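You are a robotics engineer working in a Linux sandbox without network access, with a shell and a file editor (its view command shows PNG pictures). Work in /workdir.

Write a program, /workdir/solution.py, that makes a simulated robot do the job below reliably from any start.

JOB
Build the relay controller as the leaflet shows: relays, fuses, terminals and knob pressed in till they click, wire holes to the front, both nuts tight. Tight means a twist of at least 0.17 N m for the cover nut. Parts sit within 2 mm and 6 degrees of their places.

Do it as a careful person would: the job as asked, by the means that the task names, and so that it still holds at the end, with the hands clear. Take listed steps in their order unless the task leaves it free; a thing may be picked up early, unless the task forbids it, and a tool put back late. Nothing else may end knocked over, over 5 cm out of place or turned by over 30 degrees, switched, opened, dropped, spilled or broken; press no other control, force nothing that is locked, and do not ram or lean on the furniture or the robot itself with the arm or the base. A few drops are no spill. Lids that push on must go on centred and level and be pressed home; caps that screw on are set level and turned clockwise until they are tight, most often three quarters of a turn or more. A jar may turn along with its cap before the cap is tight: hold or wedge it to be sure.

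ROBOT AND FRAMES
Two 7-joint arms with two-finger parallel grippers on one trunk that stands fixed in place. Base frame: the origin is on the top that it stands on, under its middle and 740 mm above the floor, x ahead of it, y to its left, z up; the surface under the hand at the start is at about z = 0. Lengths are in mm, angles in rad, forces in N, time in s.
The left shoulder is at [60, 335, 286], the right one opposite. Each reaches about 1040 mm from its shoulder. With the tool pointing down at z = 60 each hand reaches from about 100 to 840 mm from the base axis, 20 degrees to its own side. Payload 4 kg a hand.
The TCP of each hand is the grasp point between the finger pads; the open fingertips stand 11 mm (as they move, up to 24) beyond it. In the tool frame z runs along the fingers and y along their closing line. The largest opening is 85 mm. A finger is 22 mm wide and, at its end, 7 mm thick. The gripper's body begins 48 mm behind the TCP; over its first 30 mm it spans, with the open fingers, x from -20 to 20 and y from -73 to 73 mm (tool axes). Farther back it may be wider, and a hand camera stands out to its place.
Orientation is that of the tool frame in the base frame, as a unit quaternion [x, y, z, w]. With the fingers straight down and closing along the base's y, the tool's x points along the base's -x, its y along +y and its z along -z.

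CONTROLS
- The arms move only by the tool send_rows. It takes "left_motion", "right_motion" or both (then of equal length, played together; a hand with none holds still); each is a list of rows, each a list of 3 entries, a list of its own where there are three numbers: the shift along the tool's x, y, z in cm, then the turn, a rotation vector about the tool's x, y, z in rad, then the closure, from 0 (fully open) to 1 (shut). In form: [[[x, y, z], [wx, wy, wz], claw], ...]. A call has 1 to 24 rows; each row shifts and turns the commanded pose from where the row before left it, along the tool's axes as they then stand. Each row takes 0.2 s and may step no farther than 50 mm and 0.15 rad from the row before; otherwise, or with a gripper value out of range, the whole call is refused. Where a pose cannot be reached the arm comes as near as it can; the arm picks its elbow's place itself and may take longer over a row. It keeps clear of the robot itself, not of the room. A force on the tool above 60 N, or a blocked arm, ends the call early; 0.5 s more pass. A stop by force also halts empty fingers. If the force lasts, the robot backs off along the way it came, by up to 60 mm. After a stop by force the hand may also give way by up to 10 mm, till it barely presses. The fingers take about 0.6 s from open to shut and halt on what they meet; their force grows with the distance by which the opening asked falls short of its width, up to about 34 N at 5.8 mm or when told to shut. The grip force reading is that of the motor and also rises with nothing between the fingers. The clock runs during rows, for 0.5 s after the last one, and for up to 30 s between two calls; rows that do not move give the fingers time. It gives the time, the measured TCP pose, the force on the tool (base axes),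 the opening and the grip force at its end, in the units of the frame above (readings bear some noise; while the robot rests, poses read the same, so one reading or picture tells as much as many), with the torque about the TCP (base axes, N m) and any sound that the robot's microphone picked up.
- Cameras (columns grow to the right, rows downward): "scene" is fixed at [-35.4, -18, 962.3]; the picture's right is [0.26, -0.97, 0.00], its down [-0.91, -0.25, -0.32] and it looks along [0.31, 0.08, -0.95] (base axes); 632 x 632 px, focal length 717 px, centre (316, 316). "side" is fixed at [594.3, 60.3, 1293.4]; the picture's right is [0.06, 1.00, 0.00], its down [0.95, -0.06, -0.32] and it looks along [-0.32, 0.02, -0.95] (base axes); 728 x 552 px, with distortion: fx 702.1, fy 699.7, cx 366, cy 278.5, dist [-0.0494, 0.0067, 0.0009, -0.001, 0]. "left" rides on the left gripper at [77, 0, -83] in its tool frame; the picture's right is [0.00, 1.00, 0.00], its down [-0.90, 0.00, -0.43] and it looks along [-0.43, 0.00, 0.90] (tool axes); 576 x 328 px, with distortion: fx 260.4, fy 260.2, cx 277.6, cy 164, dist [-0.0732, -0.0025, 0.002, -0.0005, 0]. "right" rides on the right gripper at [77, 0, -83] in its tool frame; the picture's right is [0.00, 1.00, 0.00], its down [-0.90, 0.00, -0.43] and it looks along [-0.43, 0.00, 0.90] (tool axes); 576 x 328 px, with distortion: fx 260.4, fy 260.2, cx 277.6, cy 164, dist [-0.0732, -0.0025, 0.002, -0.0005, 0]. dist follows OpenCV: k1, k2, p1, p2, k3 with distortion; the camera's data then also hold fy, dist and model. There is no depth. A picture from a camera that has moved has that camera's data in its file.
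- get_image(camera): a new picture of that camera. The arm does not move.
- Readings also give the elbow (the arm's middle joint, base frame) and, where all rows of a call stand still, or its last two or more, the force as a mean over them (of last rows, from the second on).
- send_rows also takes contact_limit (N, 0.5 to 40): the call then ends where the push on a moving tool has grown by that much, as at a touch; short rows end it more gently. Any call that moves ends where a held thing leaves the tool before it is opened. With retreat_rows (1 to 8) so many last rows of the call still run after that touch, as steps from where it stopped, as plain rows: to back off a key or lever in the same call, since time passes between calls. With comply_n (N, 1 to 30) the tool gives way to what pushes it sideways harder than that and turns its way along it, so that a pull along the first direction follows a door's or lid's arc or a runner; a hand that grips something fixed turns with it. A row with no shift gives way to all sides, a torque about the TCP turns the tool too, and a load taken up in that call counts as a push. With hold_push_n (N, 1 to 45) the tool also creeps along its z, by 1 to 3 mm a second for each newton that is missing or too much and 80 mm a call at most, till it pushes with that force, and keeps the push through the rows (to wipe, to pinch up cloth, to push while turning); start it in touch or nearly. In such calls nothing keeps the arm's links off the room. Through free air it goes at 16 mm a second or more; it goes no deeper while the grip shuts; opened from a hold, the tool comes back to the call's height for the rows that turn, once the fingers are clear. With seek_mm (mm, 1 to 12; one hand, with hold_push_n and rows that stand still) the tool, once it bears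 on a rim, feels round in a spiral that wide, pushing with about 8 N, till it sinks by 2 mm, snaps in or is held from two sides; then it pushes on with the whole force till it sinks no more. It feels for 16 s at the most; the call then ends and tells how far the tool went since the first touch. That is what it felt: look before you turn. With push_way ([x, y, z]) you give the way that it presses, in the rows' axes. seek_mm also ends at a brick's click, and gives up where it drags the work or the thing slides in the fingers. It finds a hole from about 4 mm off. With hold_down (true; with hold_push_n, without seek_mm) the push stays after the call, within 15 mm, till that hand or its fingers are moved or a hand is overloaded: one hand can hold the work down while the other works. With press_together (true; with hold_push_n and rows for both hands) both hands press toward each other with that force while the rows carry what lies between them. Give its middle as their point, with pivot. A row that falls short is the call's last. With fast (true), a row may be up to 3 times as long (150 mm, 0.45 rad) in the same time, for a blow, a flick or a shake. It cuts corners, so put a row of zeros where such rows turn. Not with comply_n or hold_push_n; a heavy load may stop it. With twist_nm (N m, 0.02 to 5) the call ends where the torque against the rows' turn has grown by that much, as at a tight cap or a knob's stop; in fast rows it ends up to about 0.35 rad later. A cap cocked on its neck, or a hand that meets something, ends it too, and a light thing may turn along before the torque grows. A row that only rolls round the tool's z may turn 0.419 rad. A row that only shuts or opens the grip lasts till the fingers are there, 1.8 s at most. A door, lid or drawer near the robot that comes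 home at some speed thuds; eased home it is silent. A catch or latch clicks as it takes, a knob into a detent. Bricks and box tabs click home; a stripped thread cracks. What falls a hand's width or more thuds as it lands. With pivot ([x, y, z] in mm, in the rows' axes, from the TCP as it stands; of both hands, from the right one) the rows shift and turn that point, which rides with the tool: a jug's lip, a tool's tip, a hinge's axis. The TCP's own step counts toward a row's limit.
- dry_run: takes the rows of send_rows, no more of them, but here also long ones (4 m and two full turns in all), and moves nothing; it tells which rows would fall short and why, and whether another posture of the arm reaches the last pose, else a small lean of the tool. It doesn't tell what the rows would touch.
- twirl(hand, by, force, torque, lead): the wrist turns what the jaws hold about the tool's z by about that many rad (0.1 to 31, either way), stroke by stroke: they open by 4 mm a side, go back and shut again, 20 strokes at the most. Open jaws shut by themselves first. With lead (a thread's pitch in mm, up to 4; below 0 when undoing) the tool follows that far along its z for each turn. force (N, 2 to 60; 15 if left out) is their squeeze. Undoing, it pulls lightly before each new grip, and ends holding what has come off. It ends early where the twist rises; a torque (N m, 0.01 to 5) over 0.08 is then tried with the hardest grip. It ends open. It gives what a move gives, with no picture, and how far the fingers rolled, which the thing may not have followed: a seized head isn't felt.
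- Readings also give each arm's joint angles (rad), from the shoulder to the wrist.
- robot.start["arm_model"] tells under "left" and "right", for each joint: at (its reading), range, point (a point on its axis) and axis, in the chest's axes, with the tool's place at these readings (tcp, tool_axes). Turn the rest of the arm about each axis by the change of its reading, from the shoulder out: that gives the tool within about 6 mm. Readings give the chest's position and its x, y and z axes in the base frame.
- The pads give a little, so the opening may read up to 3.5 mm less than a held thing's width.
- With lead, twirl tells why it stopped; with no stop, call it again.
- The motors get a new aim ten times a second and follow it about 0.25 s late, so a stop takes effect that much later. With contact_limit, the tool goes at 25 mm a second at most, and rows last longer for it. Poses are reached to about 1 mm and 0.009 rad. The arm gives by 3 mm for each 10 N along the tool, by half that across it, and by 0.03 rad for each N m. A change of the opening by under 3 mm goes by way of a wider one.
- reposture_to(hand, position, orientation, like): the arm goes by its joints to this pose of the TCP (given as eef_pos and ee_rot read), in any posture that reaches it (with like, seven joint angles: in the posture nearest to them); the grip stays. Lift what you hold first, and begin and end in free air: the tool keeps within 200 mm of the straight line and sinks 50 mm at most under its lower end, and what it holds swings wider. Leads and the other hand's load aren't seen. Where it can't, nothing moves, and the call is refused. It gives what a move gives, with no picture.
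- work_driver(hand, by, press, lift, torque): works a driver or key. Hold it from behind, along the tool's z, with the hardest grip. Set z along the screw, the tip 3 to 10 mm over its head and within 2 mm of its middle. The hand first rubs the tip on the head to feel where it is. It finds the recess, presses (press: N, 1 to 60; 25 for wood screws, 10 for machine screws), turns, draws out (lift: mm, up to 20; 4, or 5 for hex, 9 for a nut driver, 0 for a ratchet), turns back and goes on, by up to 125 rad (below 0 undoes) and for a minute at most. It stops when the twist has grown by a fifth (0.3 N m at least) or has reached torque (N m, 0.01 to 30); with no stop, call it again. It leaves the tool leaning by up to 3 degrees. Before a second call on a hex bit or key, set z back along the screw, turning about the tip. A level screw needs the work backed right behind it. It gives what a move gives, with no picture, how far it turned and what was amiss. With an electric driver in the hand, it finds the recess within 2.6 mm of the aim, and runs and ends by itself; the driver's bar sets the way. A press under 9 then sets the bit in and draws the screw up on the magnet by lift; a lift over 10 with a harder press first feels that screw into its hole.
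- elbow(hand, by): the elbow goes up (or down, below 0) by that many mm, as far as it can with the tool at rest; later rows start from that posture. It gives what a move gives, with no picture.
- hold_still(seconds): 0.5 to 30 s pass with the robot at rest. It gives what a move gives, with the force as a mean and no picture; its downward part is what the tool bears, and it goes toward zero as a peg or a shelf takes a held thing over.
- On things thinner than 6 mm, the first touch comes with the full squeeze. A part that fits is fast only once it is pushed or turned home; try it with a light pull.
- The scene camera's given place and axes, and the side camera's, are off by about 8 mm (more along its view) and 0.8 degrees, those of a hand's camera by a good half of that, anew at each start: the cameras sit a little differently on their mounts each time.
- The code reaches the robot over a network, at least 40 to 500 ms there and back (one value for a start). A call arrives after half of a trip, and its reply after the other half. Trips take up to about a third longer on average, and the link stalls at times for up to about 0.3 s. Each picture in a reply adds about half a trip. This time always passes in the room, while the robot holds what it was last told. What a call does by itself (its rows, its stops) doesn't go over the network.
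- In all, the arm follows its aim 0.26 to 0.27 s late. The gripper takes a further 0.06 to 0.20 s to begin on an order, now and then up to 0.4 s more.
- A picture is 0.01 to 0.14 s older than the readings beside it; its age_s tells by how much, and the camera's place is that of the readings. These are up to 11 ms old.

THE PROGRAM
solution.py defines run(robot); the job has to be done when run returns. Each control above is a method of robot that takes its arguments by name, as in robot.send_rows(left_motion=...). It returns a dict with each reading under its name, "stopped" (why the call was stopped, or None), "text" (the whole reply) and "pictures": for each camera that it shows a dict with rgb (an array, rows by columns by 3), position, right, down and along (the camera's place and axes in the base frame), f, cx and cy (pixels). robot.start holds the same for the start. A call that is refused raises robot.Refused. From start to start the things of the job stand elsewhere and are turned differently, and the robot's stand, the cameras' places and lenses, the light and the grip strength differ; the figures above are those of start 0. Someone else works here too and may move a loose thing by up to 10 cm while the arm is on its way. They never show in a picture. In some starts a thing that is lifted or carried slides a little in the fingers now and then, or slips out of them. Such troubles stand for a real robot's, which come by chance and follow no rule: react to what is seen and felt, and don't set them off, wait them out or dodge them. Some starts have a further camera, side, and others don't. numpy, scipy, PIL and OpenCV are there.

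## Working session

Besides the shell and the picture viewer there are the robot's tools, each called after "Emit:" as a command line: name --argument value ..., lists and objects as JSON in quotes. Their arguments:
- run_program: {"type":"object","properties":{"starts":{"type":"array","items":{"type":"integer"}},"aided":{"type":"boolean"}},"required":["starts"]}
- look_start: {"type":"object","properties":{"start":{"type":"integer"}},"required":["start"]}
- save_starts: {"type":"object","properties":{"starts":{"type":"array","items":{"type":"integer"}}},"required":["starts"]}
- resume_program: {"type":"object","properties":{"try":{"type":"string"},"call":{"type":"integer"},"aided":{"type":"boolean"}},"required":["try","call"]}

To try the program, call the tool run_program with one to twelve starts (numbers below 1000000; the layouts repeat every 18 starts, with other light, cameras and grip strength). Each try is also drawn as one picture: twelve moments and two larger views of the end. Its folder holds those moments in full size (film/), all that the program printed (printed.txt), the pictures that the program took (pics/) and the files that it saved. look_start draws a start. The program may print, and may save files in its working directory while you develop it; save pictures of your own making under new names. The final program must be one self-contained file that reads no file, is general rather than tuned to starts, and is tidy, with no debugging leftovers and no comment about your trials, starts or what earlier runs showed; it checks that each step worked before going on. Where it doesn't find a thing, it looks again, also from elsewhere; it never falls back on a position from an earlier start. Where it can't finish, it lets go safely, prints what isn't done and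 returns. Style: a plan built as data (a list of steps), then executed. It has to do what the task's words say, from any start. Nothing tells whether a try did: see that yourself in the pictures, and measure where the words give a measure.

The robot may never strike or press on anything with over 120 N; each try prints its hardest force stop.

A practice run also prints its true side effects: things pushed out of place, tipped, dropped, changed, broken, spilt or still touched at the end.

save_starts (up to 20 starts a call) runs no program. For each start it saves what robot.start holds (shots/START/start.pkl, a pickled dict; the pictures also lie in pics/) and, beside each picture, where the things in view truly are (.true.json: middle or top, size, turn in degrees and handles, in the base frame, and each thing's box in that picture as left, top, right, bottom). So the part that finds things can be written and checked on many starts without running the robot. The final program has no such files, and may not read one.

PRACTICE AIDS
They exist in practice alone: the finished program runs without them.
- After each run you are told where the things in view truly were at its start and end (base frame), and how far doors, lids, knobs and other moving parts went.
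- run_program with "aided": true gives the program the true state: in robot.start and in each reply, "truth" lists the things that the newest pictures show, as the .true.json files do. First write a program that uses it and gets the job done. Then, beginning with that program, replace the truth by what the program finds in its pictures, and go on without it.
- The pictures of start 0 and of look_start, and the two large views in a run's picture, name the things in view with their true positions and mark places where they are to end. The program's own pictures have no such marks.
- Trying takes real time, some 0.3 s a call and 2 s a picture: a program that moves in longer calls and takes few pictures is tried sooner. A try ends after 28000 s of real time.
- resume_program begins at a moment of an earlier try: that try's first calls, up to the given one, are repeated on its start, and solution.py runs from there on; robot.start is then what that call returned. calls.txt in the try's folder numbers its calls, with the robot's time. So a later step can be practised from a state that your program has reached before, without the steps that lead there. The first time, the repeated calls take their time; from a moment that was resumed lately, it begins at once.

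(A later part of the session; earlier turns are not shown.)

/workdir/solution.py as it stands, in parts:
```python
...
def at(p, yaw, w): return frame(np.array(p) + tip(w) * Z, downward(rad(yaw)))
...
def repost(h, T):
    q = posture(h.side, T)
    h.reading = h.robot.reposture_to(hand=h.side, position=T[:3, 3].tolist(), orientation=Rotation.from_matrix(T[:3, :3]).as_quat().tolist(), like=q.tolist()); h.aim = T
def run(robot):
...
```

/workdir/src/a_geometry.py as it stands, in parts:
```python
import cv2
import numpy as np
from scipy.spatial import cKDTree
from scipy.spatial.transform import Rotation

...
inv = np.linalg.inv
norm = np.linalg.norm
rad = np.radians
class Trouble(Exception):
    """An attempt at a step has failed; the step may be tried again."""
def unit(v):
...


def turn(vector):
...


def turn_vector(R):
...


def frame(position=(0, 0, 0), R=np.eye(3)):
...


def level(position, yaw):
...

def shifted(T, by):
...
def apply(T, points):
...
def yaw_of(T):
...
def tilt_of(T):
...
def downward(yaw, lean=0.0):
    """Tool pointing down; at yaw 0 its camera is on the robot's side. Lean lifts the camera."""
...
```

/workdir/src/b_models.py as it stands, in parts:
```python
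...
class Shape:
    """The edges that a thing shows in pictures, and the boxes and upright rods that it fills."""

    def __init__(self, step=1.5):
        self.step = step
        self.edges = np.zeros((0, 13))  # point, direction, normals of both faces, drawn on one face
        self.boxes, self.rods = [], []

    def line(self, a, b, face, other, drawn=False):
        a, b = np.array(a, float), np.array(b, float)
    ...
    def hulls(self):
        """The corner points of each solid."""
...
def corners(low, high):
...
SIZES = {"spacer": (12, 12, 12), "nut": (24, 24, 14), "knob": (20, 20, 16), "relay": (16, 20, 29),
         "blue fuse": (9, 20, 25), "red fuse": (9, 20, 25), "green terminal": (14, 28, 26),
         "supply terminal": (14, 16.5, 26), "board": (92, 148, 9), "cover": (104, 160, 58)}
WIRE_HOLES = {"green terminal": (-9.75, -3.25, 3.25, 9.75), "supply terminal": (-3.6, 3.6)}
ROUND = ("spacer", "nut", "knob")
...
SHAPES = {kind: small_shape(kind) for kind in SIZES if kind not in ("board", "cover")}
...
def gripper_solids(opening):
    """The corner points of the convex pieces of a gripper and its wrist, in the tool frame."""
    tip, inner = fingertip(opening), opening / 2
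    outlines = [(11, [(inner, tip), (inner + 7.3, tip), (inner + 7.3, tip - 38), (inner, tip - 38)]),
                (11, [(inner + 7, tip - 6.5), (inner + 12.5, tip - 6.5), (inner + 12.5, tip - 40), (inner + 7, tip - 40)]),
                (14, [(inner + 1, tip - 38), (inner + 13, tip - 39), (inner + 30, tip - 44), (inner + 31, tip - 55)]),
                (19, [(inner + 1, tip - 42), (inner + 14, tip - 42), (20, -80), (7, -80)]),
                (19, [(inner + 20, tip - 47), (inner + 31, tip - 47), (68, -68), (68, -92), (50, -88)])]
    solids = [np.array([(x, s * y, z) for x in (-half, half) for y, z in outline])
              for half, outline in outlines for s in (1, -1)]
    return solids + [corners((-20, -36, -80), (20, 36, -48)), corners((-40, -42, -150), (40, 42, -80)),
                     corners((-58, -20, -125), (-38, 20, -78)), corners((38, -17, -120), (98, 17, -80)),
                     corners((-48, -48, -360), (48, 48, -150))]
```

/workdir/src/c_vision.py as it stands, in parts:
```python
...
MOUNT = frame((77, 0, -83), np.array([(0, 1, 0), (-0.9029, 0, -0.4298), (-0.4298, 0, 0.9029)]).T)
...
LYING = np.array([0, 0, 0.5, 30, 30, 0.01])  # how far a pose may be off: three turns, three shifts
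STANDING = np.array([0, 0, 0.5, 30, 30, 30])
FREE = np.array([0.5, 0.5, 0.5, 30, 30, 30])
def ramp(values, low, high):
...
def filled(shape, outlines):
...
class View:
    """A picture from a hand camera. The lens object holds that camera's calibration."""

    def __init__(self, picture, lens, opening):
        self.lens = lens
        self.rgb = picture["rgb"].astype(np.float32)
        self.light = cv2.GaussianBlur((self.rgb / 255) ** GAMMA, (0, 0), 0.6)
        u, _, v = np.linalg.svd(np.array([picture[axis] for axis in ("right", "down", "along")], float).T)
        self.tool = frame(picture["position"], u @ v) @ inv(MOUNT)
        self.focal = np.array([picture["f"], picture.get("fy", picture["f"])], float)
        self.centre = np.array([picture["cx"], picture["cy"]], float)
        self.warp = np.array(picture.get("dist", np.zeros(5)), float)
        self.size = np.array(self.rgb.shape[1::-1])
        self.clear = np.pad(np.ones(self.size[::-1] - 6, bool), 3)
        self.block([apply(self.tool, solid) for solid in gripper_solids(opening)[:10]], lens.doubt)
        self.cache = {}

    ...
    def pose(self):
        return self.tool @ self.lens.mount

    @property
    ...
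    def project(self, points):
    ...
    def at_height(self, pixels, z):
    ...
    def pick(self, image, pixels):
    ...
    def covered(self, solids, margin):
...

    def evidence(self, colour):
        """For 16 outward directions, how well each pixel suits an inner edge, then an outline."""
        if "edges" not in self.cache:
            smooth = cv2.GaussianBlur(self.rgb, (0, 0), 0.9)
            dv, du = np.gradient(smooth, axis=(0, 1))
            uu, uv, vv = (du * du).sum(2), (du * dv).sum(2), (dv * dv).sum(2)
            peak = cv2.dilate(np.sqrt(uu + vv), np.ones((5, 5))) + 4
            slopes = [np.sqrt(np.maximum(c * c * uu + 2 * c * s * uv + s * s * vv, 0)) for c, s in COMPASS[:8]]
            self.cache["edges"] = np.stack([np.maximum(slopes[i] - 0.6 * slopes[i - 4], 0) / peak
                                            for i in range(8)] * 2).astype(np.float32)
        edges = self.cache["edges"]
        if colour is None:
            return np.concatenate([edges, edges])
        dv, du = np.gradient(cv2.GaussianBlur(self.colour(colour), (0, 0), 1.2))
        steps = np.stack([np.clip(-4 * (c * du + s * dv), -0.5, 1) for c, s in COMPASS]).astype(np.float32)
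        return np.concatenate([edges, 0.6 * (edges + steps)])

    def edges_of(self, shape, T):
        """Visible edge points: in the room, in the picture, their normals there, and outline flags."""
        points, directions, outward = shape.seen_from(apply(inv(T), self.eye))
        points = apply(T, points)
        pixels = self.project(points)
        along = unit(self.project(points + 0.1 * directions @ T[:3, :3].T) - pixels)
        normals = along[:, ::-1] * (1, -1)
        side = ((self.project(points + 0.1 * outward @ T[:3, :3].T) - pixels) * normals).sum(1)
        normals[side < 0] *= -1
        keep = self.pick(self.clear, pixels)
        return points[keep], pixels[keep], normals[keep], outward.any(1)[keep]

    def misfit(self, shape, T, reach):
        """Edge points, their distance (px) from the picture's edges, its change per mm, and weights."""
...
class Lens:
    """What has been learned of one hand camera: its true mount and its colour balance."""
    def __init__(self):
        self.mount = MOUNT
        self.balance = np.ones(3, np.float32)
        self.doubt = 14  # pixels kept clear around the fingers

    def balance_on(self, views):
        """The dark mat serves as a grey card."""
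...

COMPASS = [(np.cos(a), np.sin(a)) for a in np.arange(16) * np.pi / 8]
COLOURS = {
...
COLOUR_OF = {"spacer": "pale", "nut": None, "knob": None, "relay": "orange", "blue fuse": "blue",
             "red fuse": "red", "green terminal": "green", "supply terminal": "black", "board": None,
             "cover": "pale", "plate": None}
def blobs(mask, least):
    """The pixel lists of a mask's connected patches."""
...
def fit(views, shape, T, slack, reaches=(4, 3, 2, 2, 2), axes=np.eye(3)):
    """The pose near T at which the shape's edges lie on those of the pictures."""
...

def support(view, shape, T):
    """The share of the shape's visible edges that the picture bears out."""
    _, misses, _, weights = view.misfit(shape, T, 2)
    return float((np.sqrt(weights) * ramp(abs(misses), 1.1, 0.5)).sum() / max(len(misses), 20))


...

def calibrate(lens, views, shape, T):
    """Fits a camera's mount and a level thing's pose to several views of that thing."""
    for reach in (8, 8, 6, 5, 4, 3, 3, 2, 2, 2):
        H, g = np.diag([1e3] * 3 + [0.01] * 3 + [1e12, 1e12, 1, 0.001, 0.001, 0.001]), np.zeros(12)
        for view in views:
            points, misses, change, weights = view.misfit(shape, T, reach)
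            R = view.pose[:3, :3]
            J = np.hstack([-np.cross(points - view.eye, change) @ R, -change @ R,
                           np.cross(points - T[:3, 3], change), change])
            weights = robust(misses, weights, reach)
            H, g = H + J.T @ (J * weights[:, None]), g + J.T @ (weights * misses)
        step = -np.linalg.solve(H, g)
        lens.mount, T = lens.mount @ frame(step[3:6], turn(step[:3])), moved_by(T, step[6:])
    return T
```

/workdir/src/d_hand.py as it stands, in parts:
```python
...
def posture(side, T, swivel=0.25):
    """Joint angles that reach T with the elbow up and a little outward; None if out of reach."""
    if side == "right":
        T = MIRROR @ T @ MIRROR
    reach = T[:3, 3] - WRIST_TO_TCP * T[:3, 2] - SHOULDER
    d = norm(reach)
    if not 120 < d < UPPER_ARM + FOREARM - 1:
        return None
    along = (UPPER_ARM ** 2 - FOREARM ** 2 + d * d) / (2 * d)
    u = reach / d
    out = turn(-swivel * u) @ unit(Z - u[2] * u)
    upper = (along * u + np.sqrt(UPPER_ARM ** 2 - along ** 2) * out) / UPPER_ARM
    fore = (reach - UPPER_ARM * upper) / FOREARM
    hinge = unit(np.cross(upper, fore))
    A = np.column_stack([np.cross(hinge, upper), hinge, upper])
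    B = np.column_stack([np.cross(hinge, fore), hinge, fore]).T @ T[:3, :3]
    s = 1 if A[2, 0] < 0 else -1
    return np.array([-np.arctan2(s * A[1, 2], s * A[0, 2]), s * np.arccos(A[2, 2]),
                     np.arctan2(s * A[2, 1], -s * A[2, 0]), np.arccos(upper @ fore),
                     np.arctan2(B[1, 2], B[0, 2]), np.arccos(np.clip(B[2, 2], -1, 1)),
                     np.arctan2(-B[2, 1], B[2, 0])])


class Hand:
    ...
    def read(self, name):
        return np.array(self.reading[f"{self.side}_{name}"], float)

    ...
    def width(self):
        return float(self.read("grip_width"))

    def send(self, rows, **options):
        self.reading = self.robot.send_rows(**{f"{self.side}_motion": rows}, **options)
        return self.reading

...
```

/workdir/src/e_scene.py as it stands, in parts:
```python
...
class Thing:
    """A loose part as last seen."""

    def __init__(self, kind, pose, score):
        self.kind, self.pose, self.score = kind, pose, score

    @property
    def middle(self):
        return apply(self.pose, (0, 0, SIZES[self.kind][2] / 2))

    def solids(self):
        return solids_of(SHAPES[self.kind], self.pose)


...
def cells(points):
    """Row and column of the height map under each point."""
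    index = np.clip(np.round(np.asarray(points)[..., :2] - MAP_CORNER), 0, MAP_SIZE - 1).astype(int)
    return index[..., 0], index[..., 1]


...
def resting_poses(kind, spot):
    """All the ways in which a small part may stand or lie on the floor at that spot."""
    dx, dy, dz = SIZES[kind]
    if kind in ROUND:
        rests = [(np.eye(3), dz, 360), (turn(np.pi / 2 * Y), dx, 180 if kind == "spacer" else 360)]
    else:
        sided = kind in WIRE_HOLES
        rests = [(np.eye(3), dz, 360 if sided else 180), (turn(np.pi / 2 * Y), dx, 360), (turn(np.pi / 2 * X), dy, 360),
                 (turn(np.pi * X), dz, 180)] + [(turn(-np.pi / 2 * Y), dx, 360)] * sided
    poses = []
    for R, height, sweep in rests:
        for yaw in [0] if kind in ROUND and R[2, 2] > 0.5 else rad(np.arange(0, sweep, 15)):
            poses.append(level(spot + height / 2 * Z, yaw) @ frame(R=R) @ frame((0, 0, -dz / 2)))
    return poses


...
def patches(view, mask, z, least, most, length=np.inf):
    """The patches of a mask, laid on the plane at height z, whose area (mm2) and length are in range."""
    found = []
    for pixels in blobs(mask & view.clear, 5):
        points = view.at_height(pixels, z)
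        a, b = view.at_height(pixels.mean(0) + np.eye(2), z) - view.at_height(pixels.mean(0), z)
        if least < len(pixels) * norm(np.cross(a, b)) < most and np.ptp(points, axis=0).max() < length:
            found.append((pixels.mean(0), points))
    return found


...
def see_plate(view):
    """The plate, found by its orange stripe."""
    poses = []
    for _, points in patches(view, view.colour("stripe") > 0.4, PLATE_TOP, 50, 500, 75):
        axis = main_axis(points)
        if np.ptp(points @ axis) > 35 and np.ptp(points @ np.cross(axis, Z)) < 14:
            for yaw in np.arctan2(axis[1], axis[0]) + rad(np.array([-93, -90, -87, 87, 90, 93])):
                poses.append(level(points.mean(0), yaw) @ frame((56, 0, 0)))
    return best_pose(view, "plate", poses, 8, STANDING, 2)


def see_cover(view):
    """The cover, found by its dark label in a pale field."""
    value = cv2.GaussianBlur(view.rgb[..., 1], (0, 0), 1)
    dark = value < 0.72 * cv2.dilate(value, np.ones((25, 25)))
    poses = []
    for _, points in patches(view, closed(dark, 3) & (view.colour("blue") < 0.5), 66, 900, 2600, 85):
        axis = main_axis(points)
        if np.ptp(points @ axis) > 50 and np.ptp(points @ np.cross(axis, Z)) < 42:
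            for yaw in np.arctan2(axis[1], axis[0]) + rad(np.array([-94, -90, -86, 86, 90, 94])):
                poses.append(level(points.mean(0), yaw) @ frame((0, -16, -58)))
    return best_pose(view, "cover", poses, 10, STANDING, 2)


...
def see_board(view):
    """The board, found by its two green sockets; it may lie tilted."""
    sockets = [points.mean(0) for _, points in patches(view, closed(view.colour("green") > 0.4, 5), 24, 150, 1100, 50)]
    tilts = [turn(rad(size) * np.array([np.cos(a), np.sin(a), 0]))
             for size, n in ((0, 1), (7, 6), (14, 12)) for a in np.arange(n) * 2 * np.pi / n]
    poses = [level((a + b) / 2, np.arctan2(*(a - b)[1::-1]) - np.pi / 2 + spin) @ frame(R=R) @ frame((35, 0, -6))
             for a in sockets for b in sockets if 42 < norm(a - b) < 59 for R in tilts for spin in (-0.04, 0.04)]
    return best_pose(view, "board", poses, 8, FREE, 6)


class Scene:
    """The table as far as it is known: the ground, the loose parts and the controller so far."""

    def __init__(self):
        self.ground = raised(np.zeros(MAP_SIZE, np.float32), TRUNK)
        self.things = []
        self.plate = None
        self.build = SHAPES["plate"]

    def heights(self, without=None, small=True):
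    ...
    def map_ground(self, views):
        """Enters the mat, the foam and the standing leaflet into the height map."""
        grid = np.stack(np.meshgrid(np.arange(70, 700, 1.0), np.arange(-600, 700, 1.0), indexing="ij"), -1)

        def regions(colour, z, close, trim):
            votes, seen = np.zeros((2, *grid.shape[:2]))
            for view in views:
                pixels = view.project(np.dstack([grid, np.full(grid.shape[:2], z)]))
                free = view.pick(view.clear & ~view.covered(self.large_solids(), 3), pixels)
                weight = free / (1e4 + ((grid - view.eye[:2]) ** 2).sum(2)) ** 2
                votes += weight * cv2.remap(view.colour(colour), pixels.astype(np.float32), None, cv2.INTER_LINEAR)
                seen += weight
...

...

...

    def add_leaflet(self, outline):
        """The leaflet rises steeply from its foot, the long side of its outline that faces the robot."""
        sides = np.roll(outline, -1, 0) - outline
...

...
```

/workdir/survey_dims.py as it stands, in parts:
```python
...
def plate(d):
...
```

View /workdir/tmp/m.png

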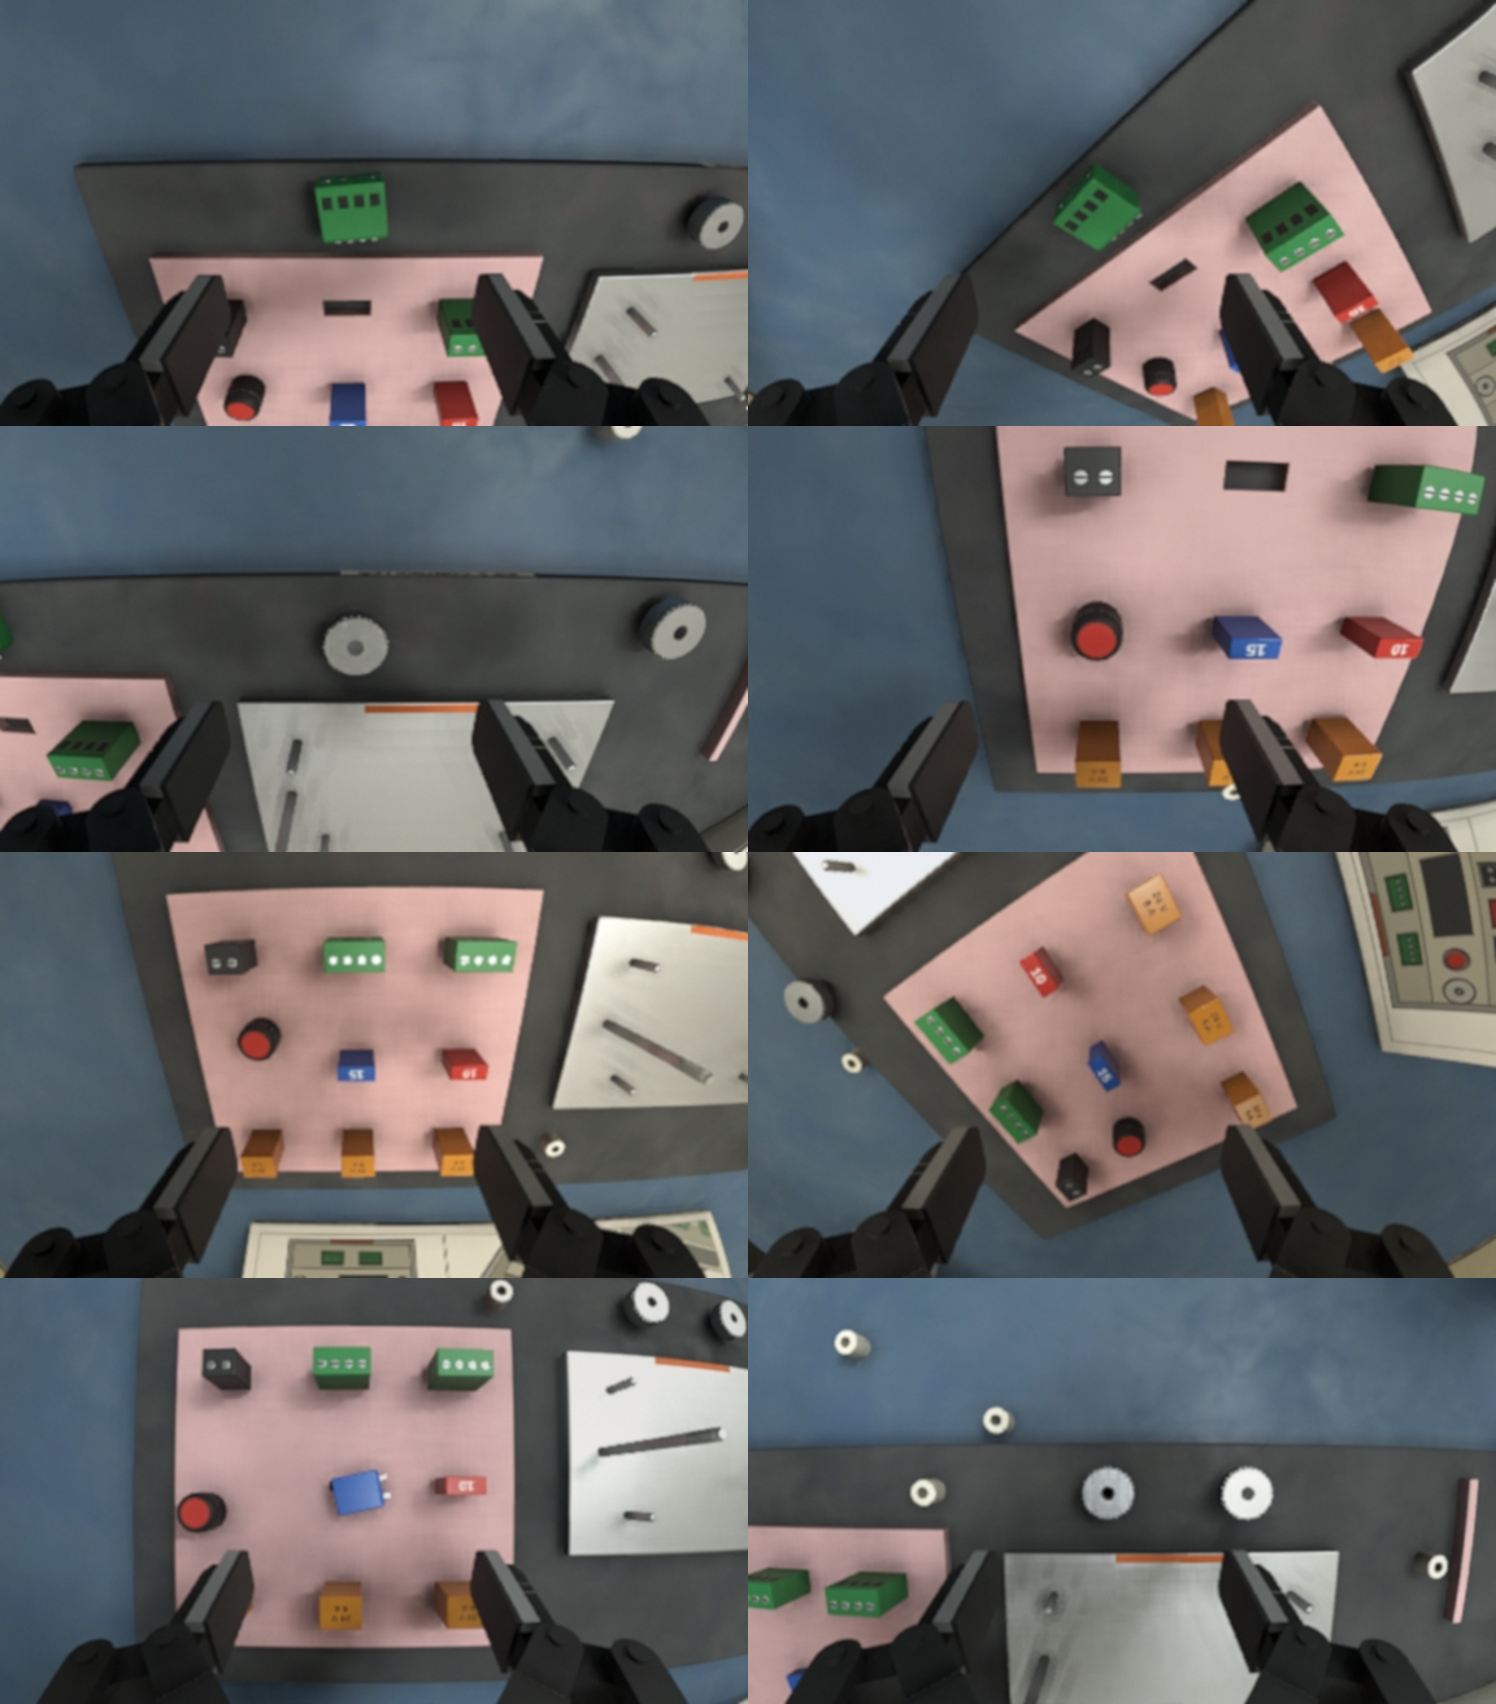

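```bash
cd /workdir && python3 - <<'EOF'
import re
p='src/a_geometry.py';s=open(p).read()
s=s.replace('''import cv2
import numpy as np
from scipy.spatial import cKDTree
''','''from functools import lru_cache

import cv2
import numpy as np
from scipy.spatial import ConvexHull, cKDTree
''')
s+='''

def between(A, B, pace, extra=0.0):
    """Poses from A to B, a row apart. The tool turns about the vertical the short way plus extra."""
    spin = yaw_of(B[:3, :3] @ A[:3, :3].T) + extra
    rest = turn_vector(turn(-spin * Z) @ B[:3, :3] @ A[:3, :3].T)
    way = B[:3, 3] - A[:3, 3]
    n = int(np.ceil(max(norm(way) / pace, (abs(spin) + norm(rest)) / 0.145, 1)))
    return [frame(A[:3, 3] + k * way, turn(k * spin * Z) @ turn(k * rest) @ A[:3, :3]) for k in np.arange(1, n + 1) / n]


def skin(solids, step):
    """Points about a step apart all over the surface of convex solids."""
    points = []
    for solid in solids:
        for triangle in solid[ConvexHull(solid).simplices]:
            first = norm(np.roll(triangle, 1, 0) - np.roll(triangle, -1, 0), axis=1).argmin()
            a, b, c = np.roll(triangle, -first, 0)
            u, v = np.meshgrid(*(np.linspace(0, 1, int(length / step) + 2)
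                                 for length in (max(norm(b - a), norm(c - a)), norm(c - b))))
            points.append(a + np.outer(u, b - a) + np.outer(u * v, c - b))
    points = np.vstack(points)
    thinned = points[np.unique(np.round(points / step).astype(int), axis=0, return_index=True)[1]]
    return np.vstack([thinned, *solids])
'''
open(p,'w').write(s)

p='src/b_models.py';s=open(p).read()
s=s.replace('''                     corners((-48, -48, -360), (48, 48, -150))]
''','''                     corners((-48, -48, -360), (48, 48, -150))]


@lru_cache(None)
def gripper_skin(opening):
    """Surface points of the fingers, and of the rest of the gripper."""
    solids = gripper_solids(opening)
    return skin(solids[:10], 3), np.vstack([skin(solids[10:-1], 8), skin(solids[-1:], 20)])


@lru_cache(None)
def shape_skin(shape, step):
    return skin(shape.hulls(), step)
''')
open(p,'w').write(s)

p='src/c_vision.py';s=open(p).read()
s=s.replace('''    def __init__(self, picture, lens, opening):
        self.lens = lens
''','''    def __init__(self, picture, lens, opening):
        self.lens, self.opening = lens, opening
''')
s=s.replace('''        return self.tool @ self.lens.mount
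''','''        return shifted(self.tool, self.lens.offset) @ self.lens.mount
''')
s=s.replace('''        self.mount = MOUNT
''','''        self.mount = MOUNT
        self.offset = np.zeros(3)  # of the tool's reading from where the camera's data put the tool
''')
a=s.index('    def evidence(self, colour):');b=s.index('    def edges_of(self')
s=s[:a]+'''    def evidence(self, colour, low, high):
        """For 16 outward directions, how well each pixel of a cut-out suits an inner edge, then an outline."""
        cut = np.ix_(*(np.clip(np.arange(low[i], high[i]), 0, self.size[i] - 1) for i in (1, 0)))
        dv, du = np.gradient(cv2.GaussianBlur(self.rgb[cut], (0, 0), 0.9), axis=(0, 1))
        uu, uv, vv = (du * du).sum(2), (du * dv).sum(2), (dv * dv).sum(2)
        peak = cv2.dilate(np.sqrt(uu + vv), np.ones((5, 5))) + 4
        slopes = [np.sqrt(np.maximum(c * c * uu + 2 * c * s * uv + s * s * vv, 0)) for c, s in COMPASS[:8]]
        edges = np.stack([np.maximum(slopes[i] - 0.6 * slopes[i - 4], 0) / peak for i in range(8)] * 2)
        if colour is None:
            return np.concatenate([edges, edges])
        dv, du = np.gradient(cv2.GaussianBlur(self.colour(colour)[cut], (0, 0), 1.2))
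        steps = np.stack([np.clip(-4 * (c * du + s * dv), -0.5, 1) for c, s in COMPASS])
        return np.concatenate([edges, 0.6 * (edges + steps)])

'''+s[b:]
s=s.replace("COMPASS = [(np.cos(a), np.sin(a)) for a in np.arange(16) * np.pi / 8]","COMPASS = np.array([(np.cos(a), np.sin(a)) for a in np.arange(16) * np.pi / 8], np.float32)")
a=s.index('def support(view');b=s.index('def calibrate(')
s=s[:a]+'''def support(views, shape, T):
    """The share of the shape's visible edges that the pictures bear out."""
    misfits = [view.misfit(shape, T, 2) for view in views]
    borne = np.concatenate([np.sqrt(weights) * ramp(abs(misses), 1.1, 0.5) for _, misses, _, weights in misfits])
    return float(borne.sum() / max(len(borne), 20))


def match(views, shape, colour, poses, radius, axes=np.eye(3)[:2]):
    """Slides each pose along two axes to where it suits the pictures best; gives (score, pose), best first."""
    middle = np.mean([apply(T, shape.edges[:, :3].mean(0)) for T in poses], 0)
    step = min(norm(middle - view.eye) / view.focal[0] for view in views)
    reach = np.arange(-np.ceil(radius / step), np.ceil(radius / step) + 1) * step
    shifts = np.stack(np.meshgrid(reach, reach), -1).reshape(-1, 2) @ axes
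    totals, counts = np.zeros((len(poses), len(shifts))), np.full(len(poses), 10.0)
    for view in views:
        edges = [view.edges_of(shape, T) for T in poses]
        everywhere = np.vstack([pixels for _, pixels, _, _ in edges])
        if not len(everywhere):
            continue
        moves = np.round(np.clip(view.project(middle + shifts) - view.project(middle), -99, 99)).astype(int)
        low = (everywhere.min(0) + moves.min(0)).astype(int) - 4
        maps = view.evidence(colour, low, (everywhere.max(0) + moves.max(0)).astype(int) + 5)
        strides = np.array([1, maps.shape[2]])
        for i, (_, pixels, normals, outline) in enumerate(edges):
            way = np.round(np.arctan2(normals[:, 1], normals[:, 0]) * 8 / np.pi).astype(int) % 16 + 16 * outline
            index = way * maps[0].size + (np.round(pixels).astype(int) - low) @ strides
            totals[i] += maps.ravel()[index[:, None] + moves @ strides].sum(0)
            counts[i] += len(pixels)
    found = [(total.max() / count, shifted(T, shifts[total.argmax()])) for total, count, T in zip(totals, counts, poses)]
    return sorted(found, key=lambda entry: -entry[0])


'''+s[b:]
open(p,'w').write(s)
EOF
cat > src/d_scene.py <<'EOF'


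# ---------------------------------------------------------------- what lies where

MAT_TOP, PAD_TOP, PLATE_TOP = 8.0, 14.0, 16.0
MAP_CORNER, MAP_SIZE = np.array([-150, -700]), np.array([1000, 1500])  # 1 mm cells
SMALL = [kind for kind in SIZES if kind not in ("board", "cover")]
LEAST_SCORE = 0.45
TRUNK = [corners((-60, -45, 0), (45, 45, 900)), corners((0, -30, 0), (85, 30, 160))] + [
    corners((5, y - 55, 0), (115, y + 55, 300)) for y in (330, -330)]


class Thing:
    """A loose part as last seen."""

    def __init__(self, kind, pose, score=1.0):
        self.kind, self.pose, self.score = kind, pose, score
        self.shape = SHAPES[kind]

    @property
    def middle(self):
        return apply(self.pose, (0, 0, SIZES[self.kind][2] / 2))

    def solids(self):
        return solids_of(self.shape, self.pose)


def solids_of(shape, T):
    return [apply(T, hull) for hull in shape.hulls()]


def cells(points):
    """Row and column of the height map under each point."""
    index = np.clip(np.round(np.asarray(points)[..., :2] - MAP_CORNER), 0, MAP_SIZE - 1).astype(int)
    return index[..., 0], index[..., 1]


def raised(heights, points):
    """A copy of a height map that reaches up to these points, which lie about a cell apart."""
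    tops = np.zeros_like(heights)
    np.maximum.at(tops, cells(points), points[:, 2])
    return np.maximum(heights, cv2.morphologyEx(tops, cv2.MORPH_CLOSE, np.ones((3, 3))))


def with_slabs(heights, slabs):
    """A copy of a height map with flat-topped solids standing in it."""
    for slab in slabs:
        heights = np.maximum(heights, filled(heights.shape, [np.stack(cells(slab)[::-1], 1)]) * np.float32(slab[:, 2].max()))
    return heights


def resting_poses(kind, spot):
    """All the ways in which a small part may stand or lie on the floor at that spot."""
    dx, dy, dz = SIZES[kind]
    upright, on_front, on_back, upset = (turn(rad(angle) * Y) for angle in (0, -90, 90, 180))
    if kind in ROUND:
        rests = [(upright, dz, 1), (on_back, dx, 360 if kind == "knob" else 180)] + [(upset, dz, 1)] * (kind == "knob")
    else:
        sided = kind in WIRE_HOLES
        rests = [(upright, dz, 180 + 180 * sided), (on_back, dx, 360), (turn(np.pi / 2 * X), dy, 360), (upset, dz, 180 + 180 * sided)]
        rests += [(on_front, dx, 360), (turn(-np.pi / 2 * X), dy, 360)] * sided
    return [level(spot + height / 2 * Z, yaw) @ frame(R=R) @ frame((0, 0, -dz / 2))
            for R, height, sweep in rests for yaw in rad(np.arange(0, sweep, 15))]


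def best_pose(views, kind, poses, radius, slack=LYING, keep=4):
    """The best of some guesses once slid and fitted to the pictures, as a Thing; None if there is no guess."""
    shape, colour, things = SHAPES[kind], COLOUR_OF[kind], []
    for _, T in match(views, shape, colour, poses, radius)[:keep] if poses else ():
        T = match(views, shape, colour, [T], 4)[0][1]
        T = fit(views, shape, T, slack, (3, 2, 2) if kind in SMALL else (5, 4, 3, 3, 2, 2))
        things.append(Thing(kind, T, 0.6 * match(views, shape, colour, [T], 0.1)[0][0] + 0.4 * support(views, shape, T)))
    return best_of(things)


def best_of(things):
    return max((thing for thing in things if thing and thing.score > LEAST_SCORE), key=lambda t: t.score, default=None)


def patches(view, mask, z, least, most, length=np.inf):
    """The patches of a mask, laid on the plane at height z, whose area (mm2) and length are in range."""
    found = []
    for pixels in blobs(mask & view.clear, 5):
        points = view.at_height(pixels, z)
        a, b = view.at_height(pixels.mean(0) + np.eye(2), z) - view.at_height(pixels.mean(0), z)
        if least < len(pixels) * norm(np.cross(a, b)) < most and np.ptp(points, axis=0).max() < length:
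            found.append((pixels.mean(0), points))
    return found


def closed(mask, size):
    return cv2.morphologyEx(mask.astype(np.uint8), cv2.MORPH_CLOSE, np.ones((size, size), np.uint8)) > 0


def main_axis(points):
    return np.linalg.svd(points - points.mean(0), full_matrices=False)[2][0]


def see_plate(view):
    """The plate, found by its orange stripe."""
    poses = []
    for _, points in patches(view, view.colour("stripe") > 0.4, PLATE_TOP, 50, 500, 75):
        axis = main_axis(points)
        if np.ptp(points @ axis) > 35 and np.ptp(points @ np.cross(axis, Z)) < 14:
            for yaw in np.arctan2(axis[1], axis[0]) + rad(np.array([-93, -90, -87, 87, 90, 93])):
                poses.append(level(points.mean(0), yaw) @ frame((56, 0, 0)))
    return best_pose([view], "plate", poses, 12, STANDING, 2)


def see_cover(view):
    """The cover, found by its dark label in a pale field."""
    value = cv2.GaussianBlur(view.rgb[..., 1], (0, 0), 1)
    dark = value < 0.72 * cv2.dilate(value, np.ones((25, 25)))
    poses = []
    for _, points in patches(view, closed(dark, 3) & (view.colour("blue") < 0.5), 66, 900, 2600, 85):
        axis = main_axis(points)
        if np.ptp(points @ axis) > 50 and np.ptp(points @ np.cross(axis, Z)) < 42:
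            for yaw in np.arctan2(axis[1], axis[0]) + rad(np.array([-94, -90, -86, 86, 90, 94])):
                poses.append(level(points.mean(0), yaw) @ frame((0, -16, -58)))
    return best_pose([view], "cover", poses, 13, STANDING, 2)


def see_board(view):
    """The board, found by its two green sockets; it may lie tilted."""
    sockets = [points.mean(0) for _, points in patches(view, closed(view.colour("green") > 0.4, 5), 24, 150, 1100, 50)]
    tilts = [turn(rad(size) * np.array([np.cos(a), np.sin(a), 0]))
             for size, n in ((0, 1), (7, 6), (14, 12)) for a in np.arange(n) * 2 * np.pi / n]
    return best_of(best_pose([view], "board", [
        level((a + b) / 2, np.arctan2(*(a - b)[1::-1]) + spin) @ frame(R=R) @ frame((35, 0, -6))
        for R in tilts for spin in rad(np.array([-92, -88, 88, 92]))], 11, FREE, 6)
        for i, a in enumerate(sockets) for b in sockets[:i] if 42 < norm(a - b) < 59)


class Scene:
    """The table as far as it is known: the ground, the loose parts and the controller so far."""

    def __init__(self):
        self.ground = with_slabs(np.zeros(MAP_SIZE, np.float32), TRUNK)
        self.things = []
        self.plate = None
        self.build = SHAPES["plate"]

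    def heights(self, things=None):
        placed = [(thing.shape, thing.pose) for thing in (self.things if things is None else things)]
        placed += [(self.build, self.plate)] if self.plate is not None else []
        return raised(self.ground, np.vstack([np.zeros((0, 3))] + [apply(T, shape_skin(shape, 0.9)) for shape, T in placed]))

    def large_things(self):
        return [thing for thing in self.things if thing.kind not in SMALL]

    def large_solids(self):
        return solids_of(self.build, self.plate) + [solid for thing in self.large_things() for solid in thing.solids()]

    def map_ground(self, views):
        """Enters the mat, the foam and the standing leaflet into the height map."""
        grid = np.stack(np.meshgrid(np.arange(70, 700, 1.0), np.arange(-600, 700, 1.0), indexing="ij"), -1)

        def regions(colour, z, close, trim):
            votes, seen = np.zeros((2, *grid.shape[:2]))
            for view in views:
                pixels = view.project(np.dstack([grid, np.full(grid.shape[:2], z)]))
                free = view.pick(view.clear & ~view.covered(self.large_solids(), 3), pixels)
                weight = free / (1e4 + ((grid - view.eye[:2]) ** 2).sum(2)) ** 2
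                votes += weight * cv2.remap(view.colour(colour), pixels.astype(np.float32), None, cv2.INTER_LINEAR)
                seen += weight
            mask = closed(votes > 0.5 * seen, close).astype(np.uint8)
            mask = cv2.morphologyEx(mask, cv2.MORPH_OPEN, np.ones((trim, trim), np.uint8))
            return sorted((grid[p[:, 1], p[:, 0]].astype(np.float32) for p in blobs(mask, 120)), key=len)[::-1]

        def slab(points, top):
            return np.c_[cv2.boxPoints(cv2.minAreaRect(points)), np.full(4, top)]

        slabs = [slab(points, MAT_TOP) for points in regions("grey", MAT_TOP, 3, 9)[:1]]
        slabs += [slab(points, PLATE_TOP if i else PAD_TOP) for i, points in enumerate(regions("pink", PAD_TOP, 3, 3))]
        self.ground = with_slabs(self.ground, slabs)
        for points in regions("pale", 0, 9, 19)[:1]:
            if len(points) > 5000:
                self.add_leaflet(cv2.convexHull(points)[:, 0])

    def add_leaflet(self, outline):
        """The leaflet rises steeply from its foot, the long side of its outline that faces the robot."""
        sides = np.roll(outline, -1, 0) - outline
        along = unit(sides[np.argmax(-sides[:, 1] - abs(sides[:, 0]))])
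        back = np.array([-along[1], along[0]])
        foot = (outline @ back).min()
        ends = outline[outline @ back < foot + 15] @ along
        x, y = np.indices(MAP_SIZE, np.float32) + MAP_CORNER[:, None, None]
        behind, beside = x * back[0] + y * back[1] - foot, x * along[0] + y * along[1]
        within = (beside > ends.min() - 12) & (beside < ends.max() + 12)
        self.ground = np.maximum(self.ground, within * np.clip(1.6 * behind + 4, 0, 260)).astype(np.float32)


class Room:
    """A height map widened by margins, to tell how far the gripper is from touching anything."""

    def __init__(self, heights):
        self.tight, self.near, self.wide = (
            cv2.dilate(heights, cv2.getStructuringElement(cv2.MORPH_ELLIPSE, (size, size))) for size in (3, 9, 21))

    @staticmethod
    def over(heights, T, points):
        points = apply(T, points)
        return (points[:, 2] - heights[cells(points)]).min()

    def close_up(self, T, opening):
        """Clearance (mm) below the gripper with the least margin to the sides, and with a fair one."""
        fingers, body = gripper_skin(round(opening))
        rest = self.over(self.wide, T, body) - 5
        return min(self.over(self.tight, T, fingers), rest), min(self.over(self.near, T, fingers), rest)

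    def in_passing(self, T, points):
        return self.over(self.wide, T, points)
EOF
git init -q . 2>/dev/null; mv src/e_scene.py tmp/e_scene_old.py; mv src/d_hand.py tmp/d_hand_old.py
cat > src/e_hand.py <<'EOF'


# ---------------------------------------------------------------- arms

SHOULDER = np.array([60.0, 330.0, 286.0])
UPPER_ARM, FOREARM, WRIST_TO_TCP = 420.8, 314.3, 309.5
JOINT_LOW = np.array([-3.05, -2.19, -3.05, 0.25, -3.05, -2.04, -3.05])
JOINT_HIGH = np.array([3.05, 2.19, 3.05, 2.53, 3.05, 2.04, 3.05])
MIRROR = np.diag([1.0, -1.0, 1.0, 1.0])
STILL = [0.0, 0.0, 0.0]
OPEN = 85.0
CRUISE = 100.0  # nothing loose stands higher than this


def posture(side, T, swivel=0.25):
    """Joint angles that reach T with the elbow up and a little outward; None if out of reach."""
    if side == "right":
        T = MIRROR @ T @ MIRROR
    reach = T[:3, 3] - WRIST_TO_TCP * T[:3, 2] - SHOULDER
    d = norm(reach)
    if not 120 < d < UPPER_ARM + FOREARM - 1:
        return None
    along = (UPPER_ARM ** 2 - FOREARM ** 2 + d * d) / (2 * d)
    u = reach / d
    out = turn(-swivel * u) @ unit(Z - u[2] * u)
    upper = (along * u + np.sqrt(UPPER_ARM ** 2 - along ** 2) * out) / UPPER_ARM
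    fore = (reach - UPPER_ARM * upper) / FOREARM
    hinge = unit(np.cross(upper, fore))
    A = np.column_stack([np.cross(hinge, upper), hinge, upper])
    B = np.column_stack([np.cross(hinge, fore), hinge, fore]).T @ T[:3, :3]
    s = 1 if A[2, 0] < 0 else -1
    return np.array([-np.arctan2(s * A[1, 2], s * A[0, 2]), s * np.arccos(A[2, 2]),
                     np.arctan2(s * A[2, 1], -s * A[2, 0]), np.arccos(upper @ fore),
                     np.arctan2(B[1, 2], B[0, 2]), np.arccos(np.clip(B[2, 2], -1, 1)),
                     np.arctan2(-B[2, 1], B[2, 0])])


def joint_room(angles):
    """How far (rad) the arm is from a joint limit or a stretched wrist; below 0 if it cannot get there."""
    if angles is None:
        return -1.0
    room = np.minimum(angles - JOINT_LOW, JOINT_HIGH - angles)[3:]
    return min(room[0], room[1] - 1.0, room[2], room[3] - 0.15, angles[5] - 0.3)


class Hand:
    """One arm with its gripper and camera. Its load is a Thing whose pose is in the tool frame."""

    def __init__(self, robot, side, scene):
        self.robot, self.side, self.scene = robot, side, scene
        self.outward = 1 if side == "left" else -1
        self.lens, self.offsets = Lens(), []
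        self.reading = robot.start
        self.aim = self.pose
        self.claw = 0.0
        self.load = None
        self.other = None
        self.parked = False

    def read(self, name):
        return np.array(self.reading[f"{self.side}_{name}"], float)

    @property
    def pose(self):
        return frame(self.read("eef_pos"), Rotation.from_quat(self.read("ee_rot")).as_matrix())

    @property
    def width(self):
        return float(self.read("grip_width"))

    def look(self):
        view = View(self.robot.get_image(camera=self.side)["pictures"][self.side], self.lens, self.width)
        self.offsets.append(self.pose[:3, 3] - view.tool[:3, 3])
        self.lens.offset = np.median(self.offsets, 0)
        keep(self, view)  # DBG
        return view

    def send(self, rows, **options):
        self.reading = self.robot.send_rows(**{f"{self.side}_motion": rows}, **options)
        sent(self, rows, options)  # DBG

    def follow(self, poses, **options):
        """Sends the tool through these poses; False if it was stopped or fell short."""
        rows = []
        for T in poses:
            step = inv(self.aim) @ T
            rows.append([(step[:3, 3] / 10).tolist(), turn_vector(step).tolist(), self.claw])
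            self.aim = T
        for i in range(0, len(rows), 24):
            self.send(rows[i:i + 24], **options)
            if self.reading["stopped"] or "out of reach" in self.reading["text"]:
                self.aim = self.pose
                return False
        return True

    def move(self, T, pace=30.0, **options):
        return self.follow(between(self.aim, T, pace), **options)

    def shift(self, by, pace=30.0, **options):
        return self.move(shifted(self.aim, by), pace, **options)

    def settle(self, T, within=0.35, **options):
        """Corrects the aim until the tool is measured to be at T; gives the aim's offset from T."""
        for _ in range(5):
            miss, spin = T[:3, 3] - self.pose[:3, 3], turn_vector(T[:3, :3] @ self.pose[:3, :3].T)
            if norm(miss * (1, 1, 0.5)) < within and norm(spin) < 0.012 * within:
                break
            if not self.move(frame(self.aim[:3, 3] + 0.75 * miss, turn(0.75 * spin) @ self.aim[:3, :3]), **options):
                break

    def open_to(self, width):
        self.claw = float(np.clip(1 - width / OPEN, 0, 1))
        self.send([[STILL, STILL, self.claw]])

    def strain(self, T):
        """What it costs this arm to work at T; infinite where it cannot."""
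        room = min(joint_room(posture(self.side, shifted(T, up * Z))) for up in (0, 70))
        across = max(0.0, -self.outward * T[1, 3])
        return np.inf if room < 0.04 else 3 * max(0.0, 0.35 - room) + across / 250

    def body(self):
        """Surface points of the gripper and its load, in the tool frame."""
        load = [apply(self.load.pose, shape_skin(self.load.shape, 5))] if self.load else []
        return np.vstack([*gripper_skin(round(self.width)), *gripper_skin(round(OPEN * (1 - self.claw)))[:1], *load])

    def route(self, T):
        """Poses that lead up, across and down to T within the arm's range; None if none are found."""
        room, body, start = Room(self.scene.heights()), self.body(), self.aim
        spin = yaw_of(T[:3, :3] @ start[:3, :3].T)
        far = norm((T - start)[:2, 3]) > 90
        best, best_cost = None, np.inf
        for detour in (None, (330, 100 * self.outward), (380, 0), (420, 250 * self.outward)):
            for extra in (0, -np.sign(spin) * 2 * np.pi):
                line = [start] + between(start, T, 40, extra)
                if detour:
                    middle = line[len(line) // 2]
                    middle = frame((*detour, middle[2, 3]), middle[:3, :3])
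                    line = [start] + between(start, middle, 40) + between(middle, T, 40)
                height = max(P[2, 3] + max(18 - room.in_passing(P, body), far * (CRUISE - apply(P, body)[:, 2].min()))
                             for P in line)
                line = [shifted(P, max(0, height - P[2, 3]) * Z) for P in line]
                angles = [posture(self.side, P) for P in line]
                least = min(map(joint_room, angles[1:]))
                if least < min(0.0, joint_room(angles[0])) or any(q is None for q in angles):
                    continue
                if abs(np.diff([self.read("joint angles") * self.outward ** np.array([1, 0, 1, 0, 1, 0, 1])]
                               + angles, axis=0))[:, 6].max() > 2.5:
                    continue
                cost = len(line) + height / 20 + 100 * max(0, 0.1 - least)
                if cost < best_cost:
                    best, best_cost = between(start, line[0], 25) + line[1:] + between(line[-1], T, 25), cost
            if best and best_cost < 40:
                break
        return best

    def travel(self, T):
        """Takes the tool to T over all that stands in the way, with the other arm out of it."""
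        self.parked = False
        self.aim = self.pose
        route = self.route(T)
        if route and self.follow(route):
            return
        self.check_load()
        if self.reading["stopped"]:
            raise Trouble(f"the {self.side} arm was stopped on its way")
        self.move(frame((*self.aim[:2, 3], max(self.aim[2, 3], 320)), self.aim[:3, :3]))
        above = frame((*T[:2, 3], max(T[2, 3], 320)), T[:3, :3])
        like = posture(self.side, above)
        try:
            self.reading = self.robot.reposture_to(
                hand=self.side, position=above[:3, 3].tolist(), orientation=Rotation.from_matrix(T[:3, :3]).as_quat().tolist(),
                **({} if like is None else {"like": (like * self.outward ** np.array([1, 0, 1, 0, 1, 0, 1])).tolist()}))
            sent(self, [], "reposture")  # DBG
        except self.robot.Refused:
            raise Trouble(f"the {self.side} arm finds no way") from None
        self.aim = self.pose
        if not self.move(T):
            raise Trouble(f"the {self.side} arm does not get there")

    def check_load(self):
        pass

    def park(self):
        if not self.parked:
            self.travel(frame((400, 470 * self.outward, 300), downward(0.3 * self.outward * -1)))
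            self.parked = True
EOF
cat > src/x_debug.py <<'EOF'


import pickle, time
np.set_printoptions(precision=2, suppress=True, linewidth=200)
LOGF, PICS, NCALL, T0 = [], [], [0], time.time()
def log(*a):
    if not LOGF: LOGF.append(open('log.txt', 'w'))
    print(*a, file=LOGF[0], flush=True)
def ps(T): return '(%.2f %.2f %.2f | yaw %.1f tilt %.1f)' % (*T[:3, 3], np.degrees(yaw_of(T)), np.degrees(tilt_of(T)))
def pt(T): return '(%.1f %.1f %.1f | yaw %.1f tilt %.1f)' % (*T[:3, 3], np.degrees(yaw_of(T[:3, :3] @ downward(0).T)), 180 - np.degrees(tilt_of(T)))
def extra(r):
    return ' / '.join(x for x in r['text'].split('\n') if x and not x.startswith(('t:', 'left_', 'right_', 'chest', 'left joints', 'right joints')))
def sent(h, rows, options):
    NCALL[0] += 1
    e = extra(h.reading)
    log('   #%d %s t%.0f n%d %s' % (NCALL[0], h.side[0], h.reading['t'], len(rows), pt(h.pose)), 'F', h.read('contact_force'), 'w%.1f' % h.width, options or '', e[:330])
def keep(h, view):
    NCALL[0] += 1
    view.n = len(PICS)
    PICS.append(dict(side=h.side, rgb=view.rgb.astype(np.uint8), tool=view.tool, focal=view.focal, centre=view.centre, warp=view.warp, opening=view.opening,
                     mount=h.lens.mount, offset=h.lens.offset, balance=h.lens.balance, load=h.load and (h.load.kind, h.load.pose), q=h.read('joint angles'),
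                     things=[(t.kind, t.pose) for t in h.scene.things], plate=h.scene.plate))
    log('   #%d %s PIC %d' % (NCALL[0], h.side[0], view.n))
def dump(job):
    for p in PICS:
        if p['rgb'].ndim == 3: p['rgb'] = cv2.imencode('.png', p['rgb'])[1]
    pickle.dump(dict(pics=PICS, lenses={h.side: vars(h.lens) for h in job.hands}, ground=job.scene.ground.astype(np.float16)), open('pics.pkl', 'wb'))
EOF
cat > src/h_job.py <<'EOF'


# ---------------------------------------------------------------- the job

class Job:
    def __init__(self, robot):
        self.scene = Scene()
        self.hands = left, right = [Hand(robot, side, self.scene) for side in ("left", "right")]
        left.other, right.other = right, left

    def look_from(self, hand, T):
        hand.other.park()
        hand.travel(T)
        return hand.look()

    def overview(self, hand, yaw=0.0):
        """Pictures of this hand's half of the table, from high above."""
        return [self.look_from(hand, frame((x, y * hand.outward, 290), downward(yaw, rad(12))))
                for x, y in ((490, 340), (490, 110), (270, 110), (300, 340))]

    def calibrate(self, hand):
        """Learns how the camera sits on the hand from pictures of the plate taken from all round."""
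        views = []
        for yaw, lean in ((0, 12), (-70, -12), (-140, 12), (-210, -10), (-120, -12), (-40, 14)):
            R = downward(rad(yaw) * -hand.outward, rad(lean))
            eye = self.scene.plate[:3, 3] - 215 * R @ MOUNT[:3, 2]
            T = frame(eye - R @ MOUNT[:3, 3], R)
            if hand.strain(T) < np.inf:
                views.append(self.look_from(hand, T))
        self.scene.plate = calibrate(hand.lens, views, SHAPES["plate"], self.scene.plate)
        hand.lens.doubt = 4
        log("calibrated", hand.side, ps(self.scene.plate), support(views, SHAPES["plate"], self.scene.plate), (inv(MOUNT) @ hand.lens.mount)[:3, 3], np.degrees(turn_vector(inv(MOUNT) @ hand.lens.mount)), hand.lens.offset)  # DBG
        return views

    def survey(self):
        views = []
        for hand in self.hands:
            seen = self.overview(hand)
            hand.lens.balance_on(seen)
            views += seen
        self.scene.plate = best_of(map(see_plate, views)).pose
        log("plate", ps(self.scene.plate))  # DBG
        self.scene.map_ground(views)
        for hand in self.hands[::-1]:
            views += self.calibrate(hand)
EOF
cat > /tmp/main.py <<'EOF'


def run(robot):
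    job = Job(robot)
    try:
        job.survey()
        h = job.hands[0]
        job.look_from(h, frame((250, 150, 200), downward(rad(200), rad(-30))))
    except Exception:
        import traceback; log(traceback.format_exc())
    dump(job)
EOF
cat > build.sh <<'EOF'
#!/bin/bash
# build.sh [main]  -> solution.py with debug hooks ; build.sh final -> clean
cd /workdir
if [ "$1" = final ]; then cat src/[a-t]_*.py | grep -v '# DBG$' > solution.py
else cat src/[a-t]_*.py src/x_debug.py ${1:-/tmp/main.py} > solution.py; fi
python3 -m py_compile solution.py && wc -l solution.py
EOF
chmod +x build.sh; ./build.sh; python3 - <<'EOF'
import pickle,numpy as np
exec(open('/workdir/lib.py').read())
r=pickle.load(open('/workdir/shots/0/start.pkl','rb'))
for sd in('left','right'):
    T=frame(r[sd+'_eef_pos'],Rotation.from_quat(r[sd+'_ee_rot']).as_matrix());print(posture(sd,T),r[sd+'_joint angles'], r[sd+'_ee_rot'], r[sd+'_eef_pos'])
    for yaw in range(-180,181,30): print(yaw, posture(sd,frame((330,70,100),downward(rad(yaw))))[6].round(2),end='; ')
    print()
EOF
```

```text
1053 solution.py
[-0.23  0.26 -0.8   1.6   0.19  1.36  2.55] [-0.051, 0.246, -0.557, 1.58, 0.133, 1.354, 2.62] [0.0, 1.0, 0.0, 0.0] [421.9, 182.9, 318.2]
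-180 -1.15; -150 -1.67; -120 -2.2; -90 -2.72; -60 3.04; -30 2.52; 0 1.99; 30 1.47; 60 0.95; 90 0.42; 120 -0.1; 150 -0.63; 180 -1.15; 
[-0.09  0.31 -0.69  1.61  0.2   1.3   2.5 ] [-0.112, 0.344, -0.74, 1.588, 0.237, 1.3, 2.478] [0.0, 1.0, 0.001, 0.0] [431.4, -159.8, 292.1]
-180 -1.26; -150 -0.73; -120 -0.21; -90 0.32; -60 0.84; -30 1.36; 0 1.89; 30 2.41; 60 2.93; 90 -2.83; 120 -2.3; 150 -1.78; 180 -1.26; 
```

```bash
cd /workdir && python3 - <<'EOF'
p='src/e_hand.py';s=open(p).read()
s=s.replace('''abs(np.diff([self.read("joint angles") * self.outward ** np.array([1, 0, 1, 0, 1, 0, 1])]
                               + angles, axis=0))[:, 6].max() > 2.5:''','''abs(np.diff([self.read("joint angles")] + angles, axis=0))[:, 6].max() > 2.5:''')
s=s.replace('(like * self.outward ** np.array([1, 0, 1, 0, 1, 0, 1])).tolist()','like.tolist()')
s=s.replace('downward(0.3 * self.outward * -1)','downward(self.outward)')
open(p,'w').write(s)
p='src/h_job.py';s=open(p).read()
s=s.replace("((0, 12), (-70, -12), (-140, 12), (-210, -10), (-120, -12), (-40, 14))","((0, 12), (70, -12), (140, 12), (210, -10), (120, -12), (40, 14))").replace("rad(yaw) * -hand.outward","rad(yaw) * hand.outward")
open(p,'w').write(s)
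EOF
./build.sh
```

```text
1052 solution.py
```

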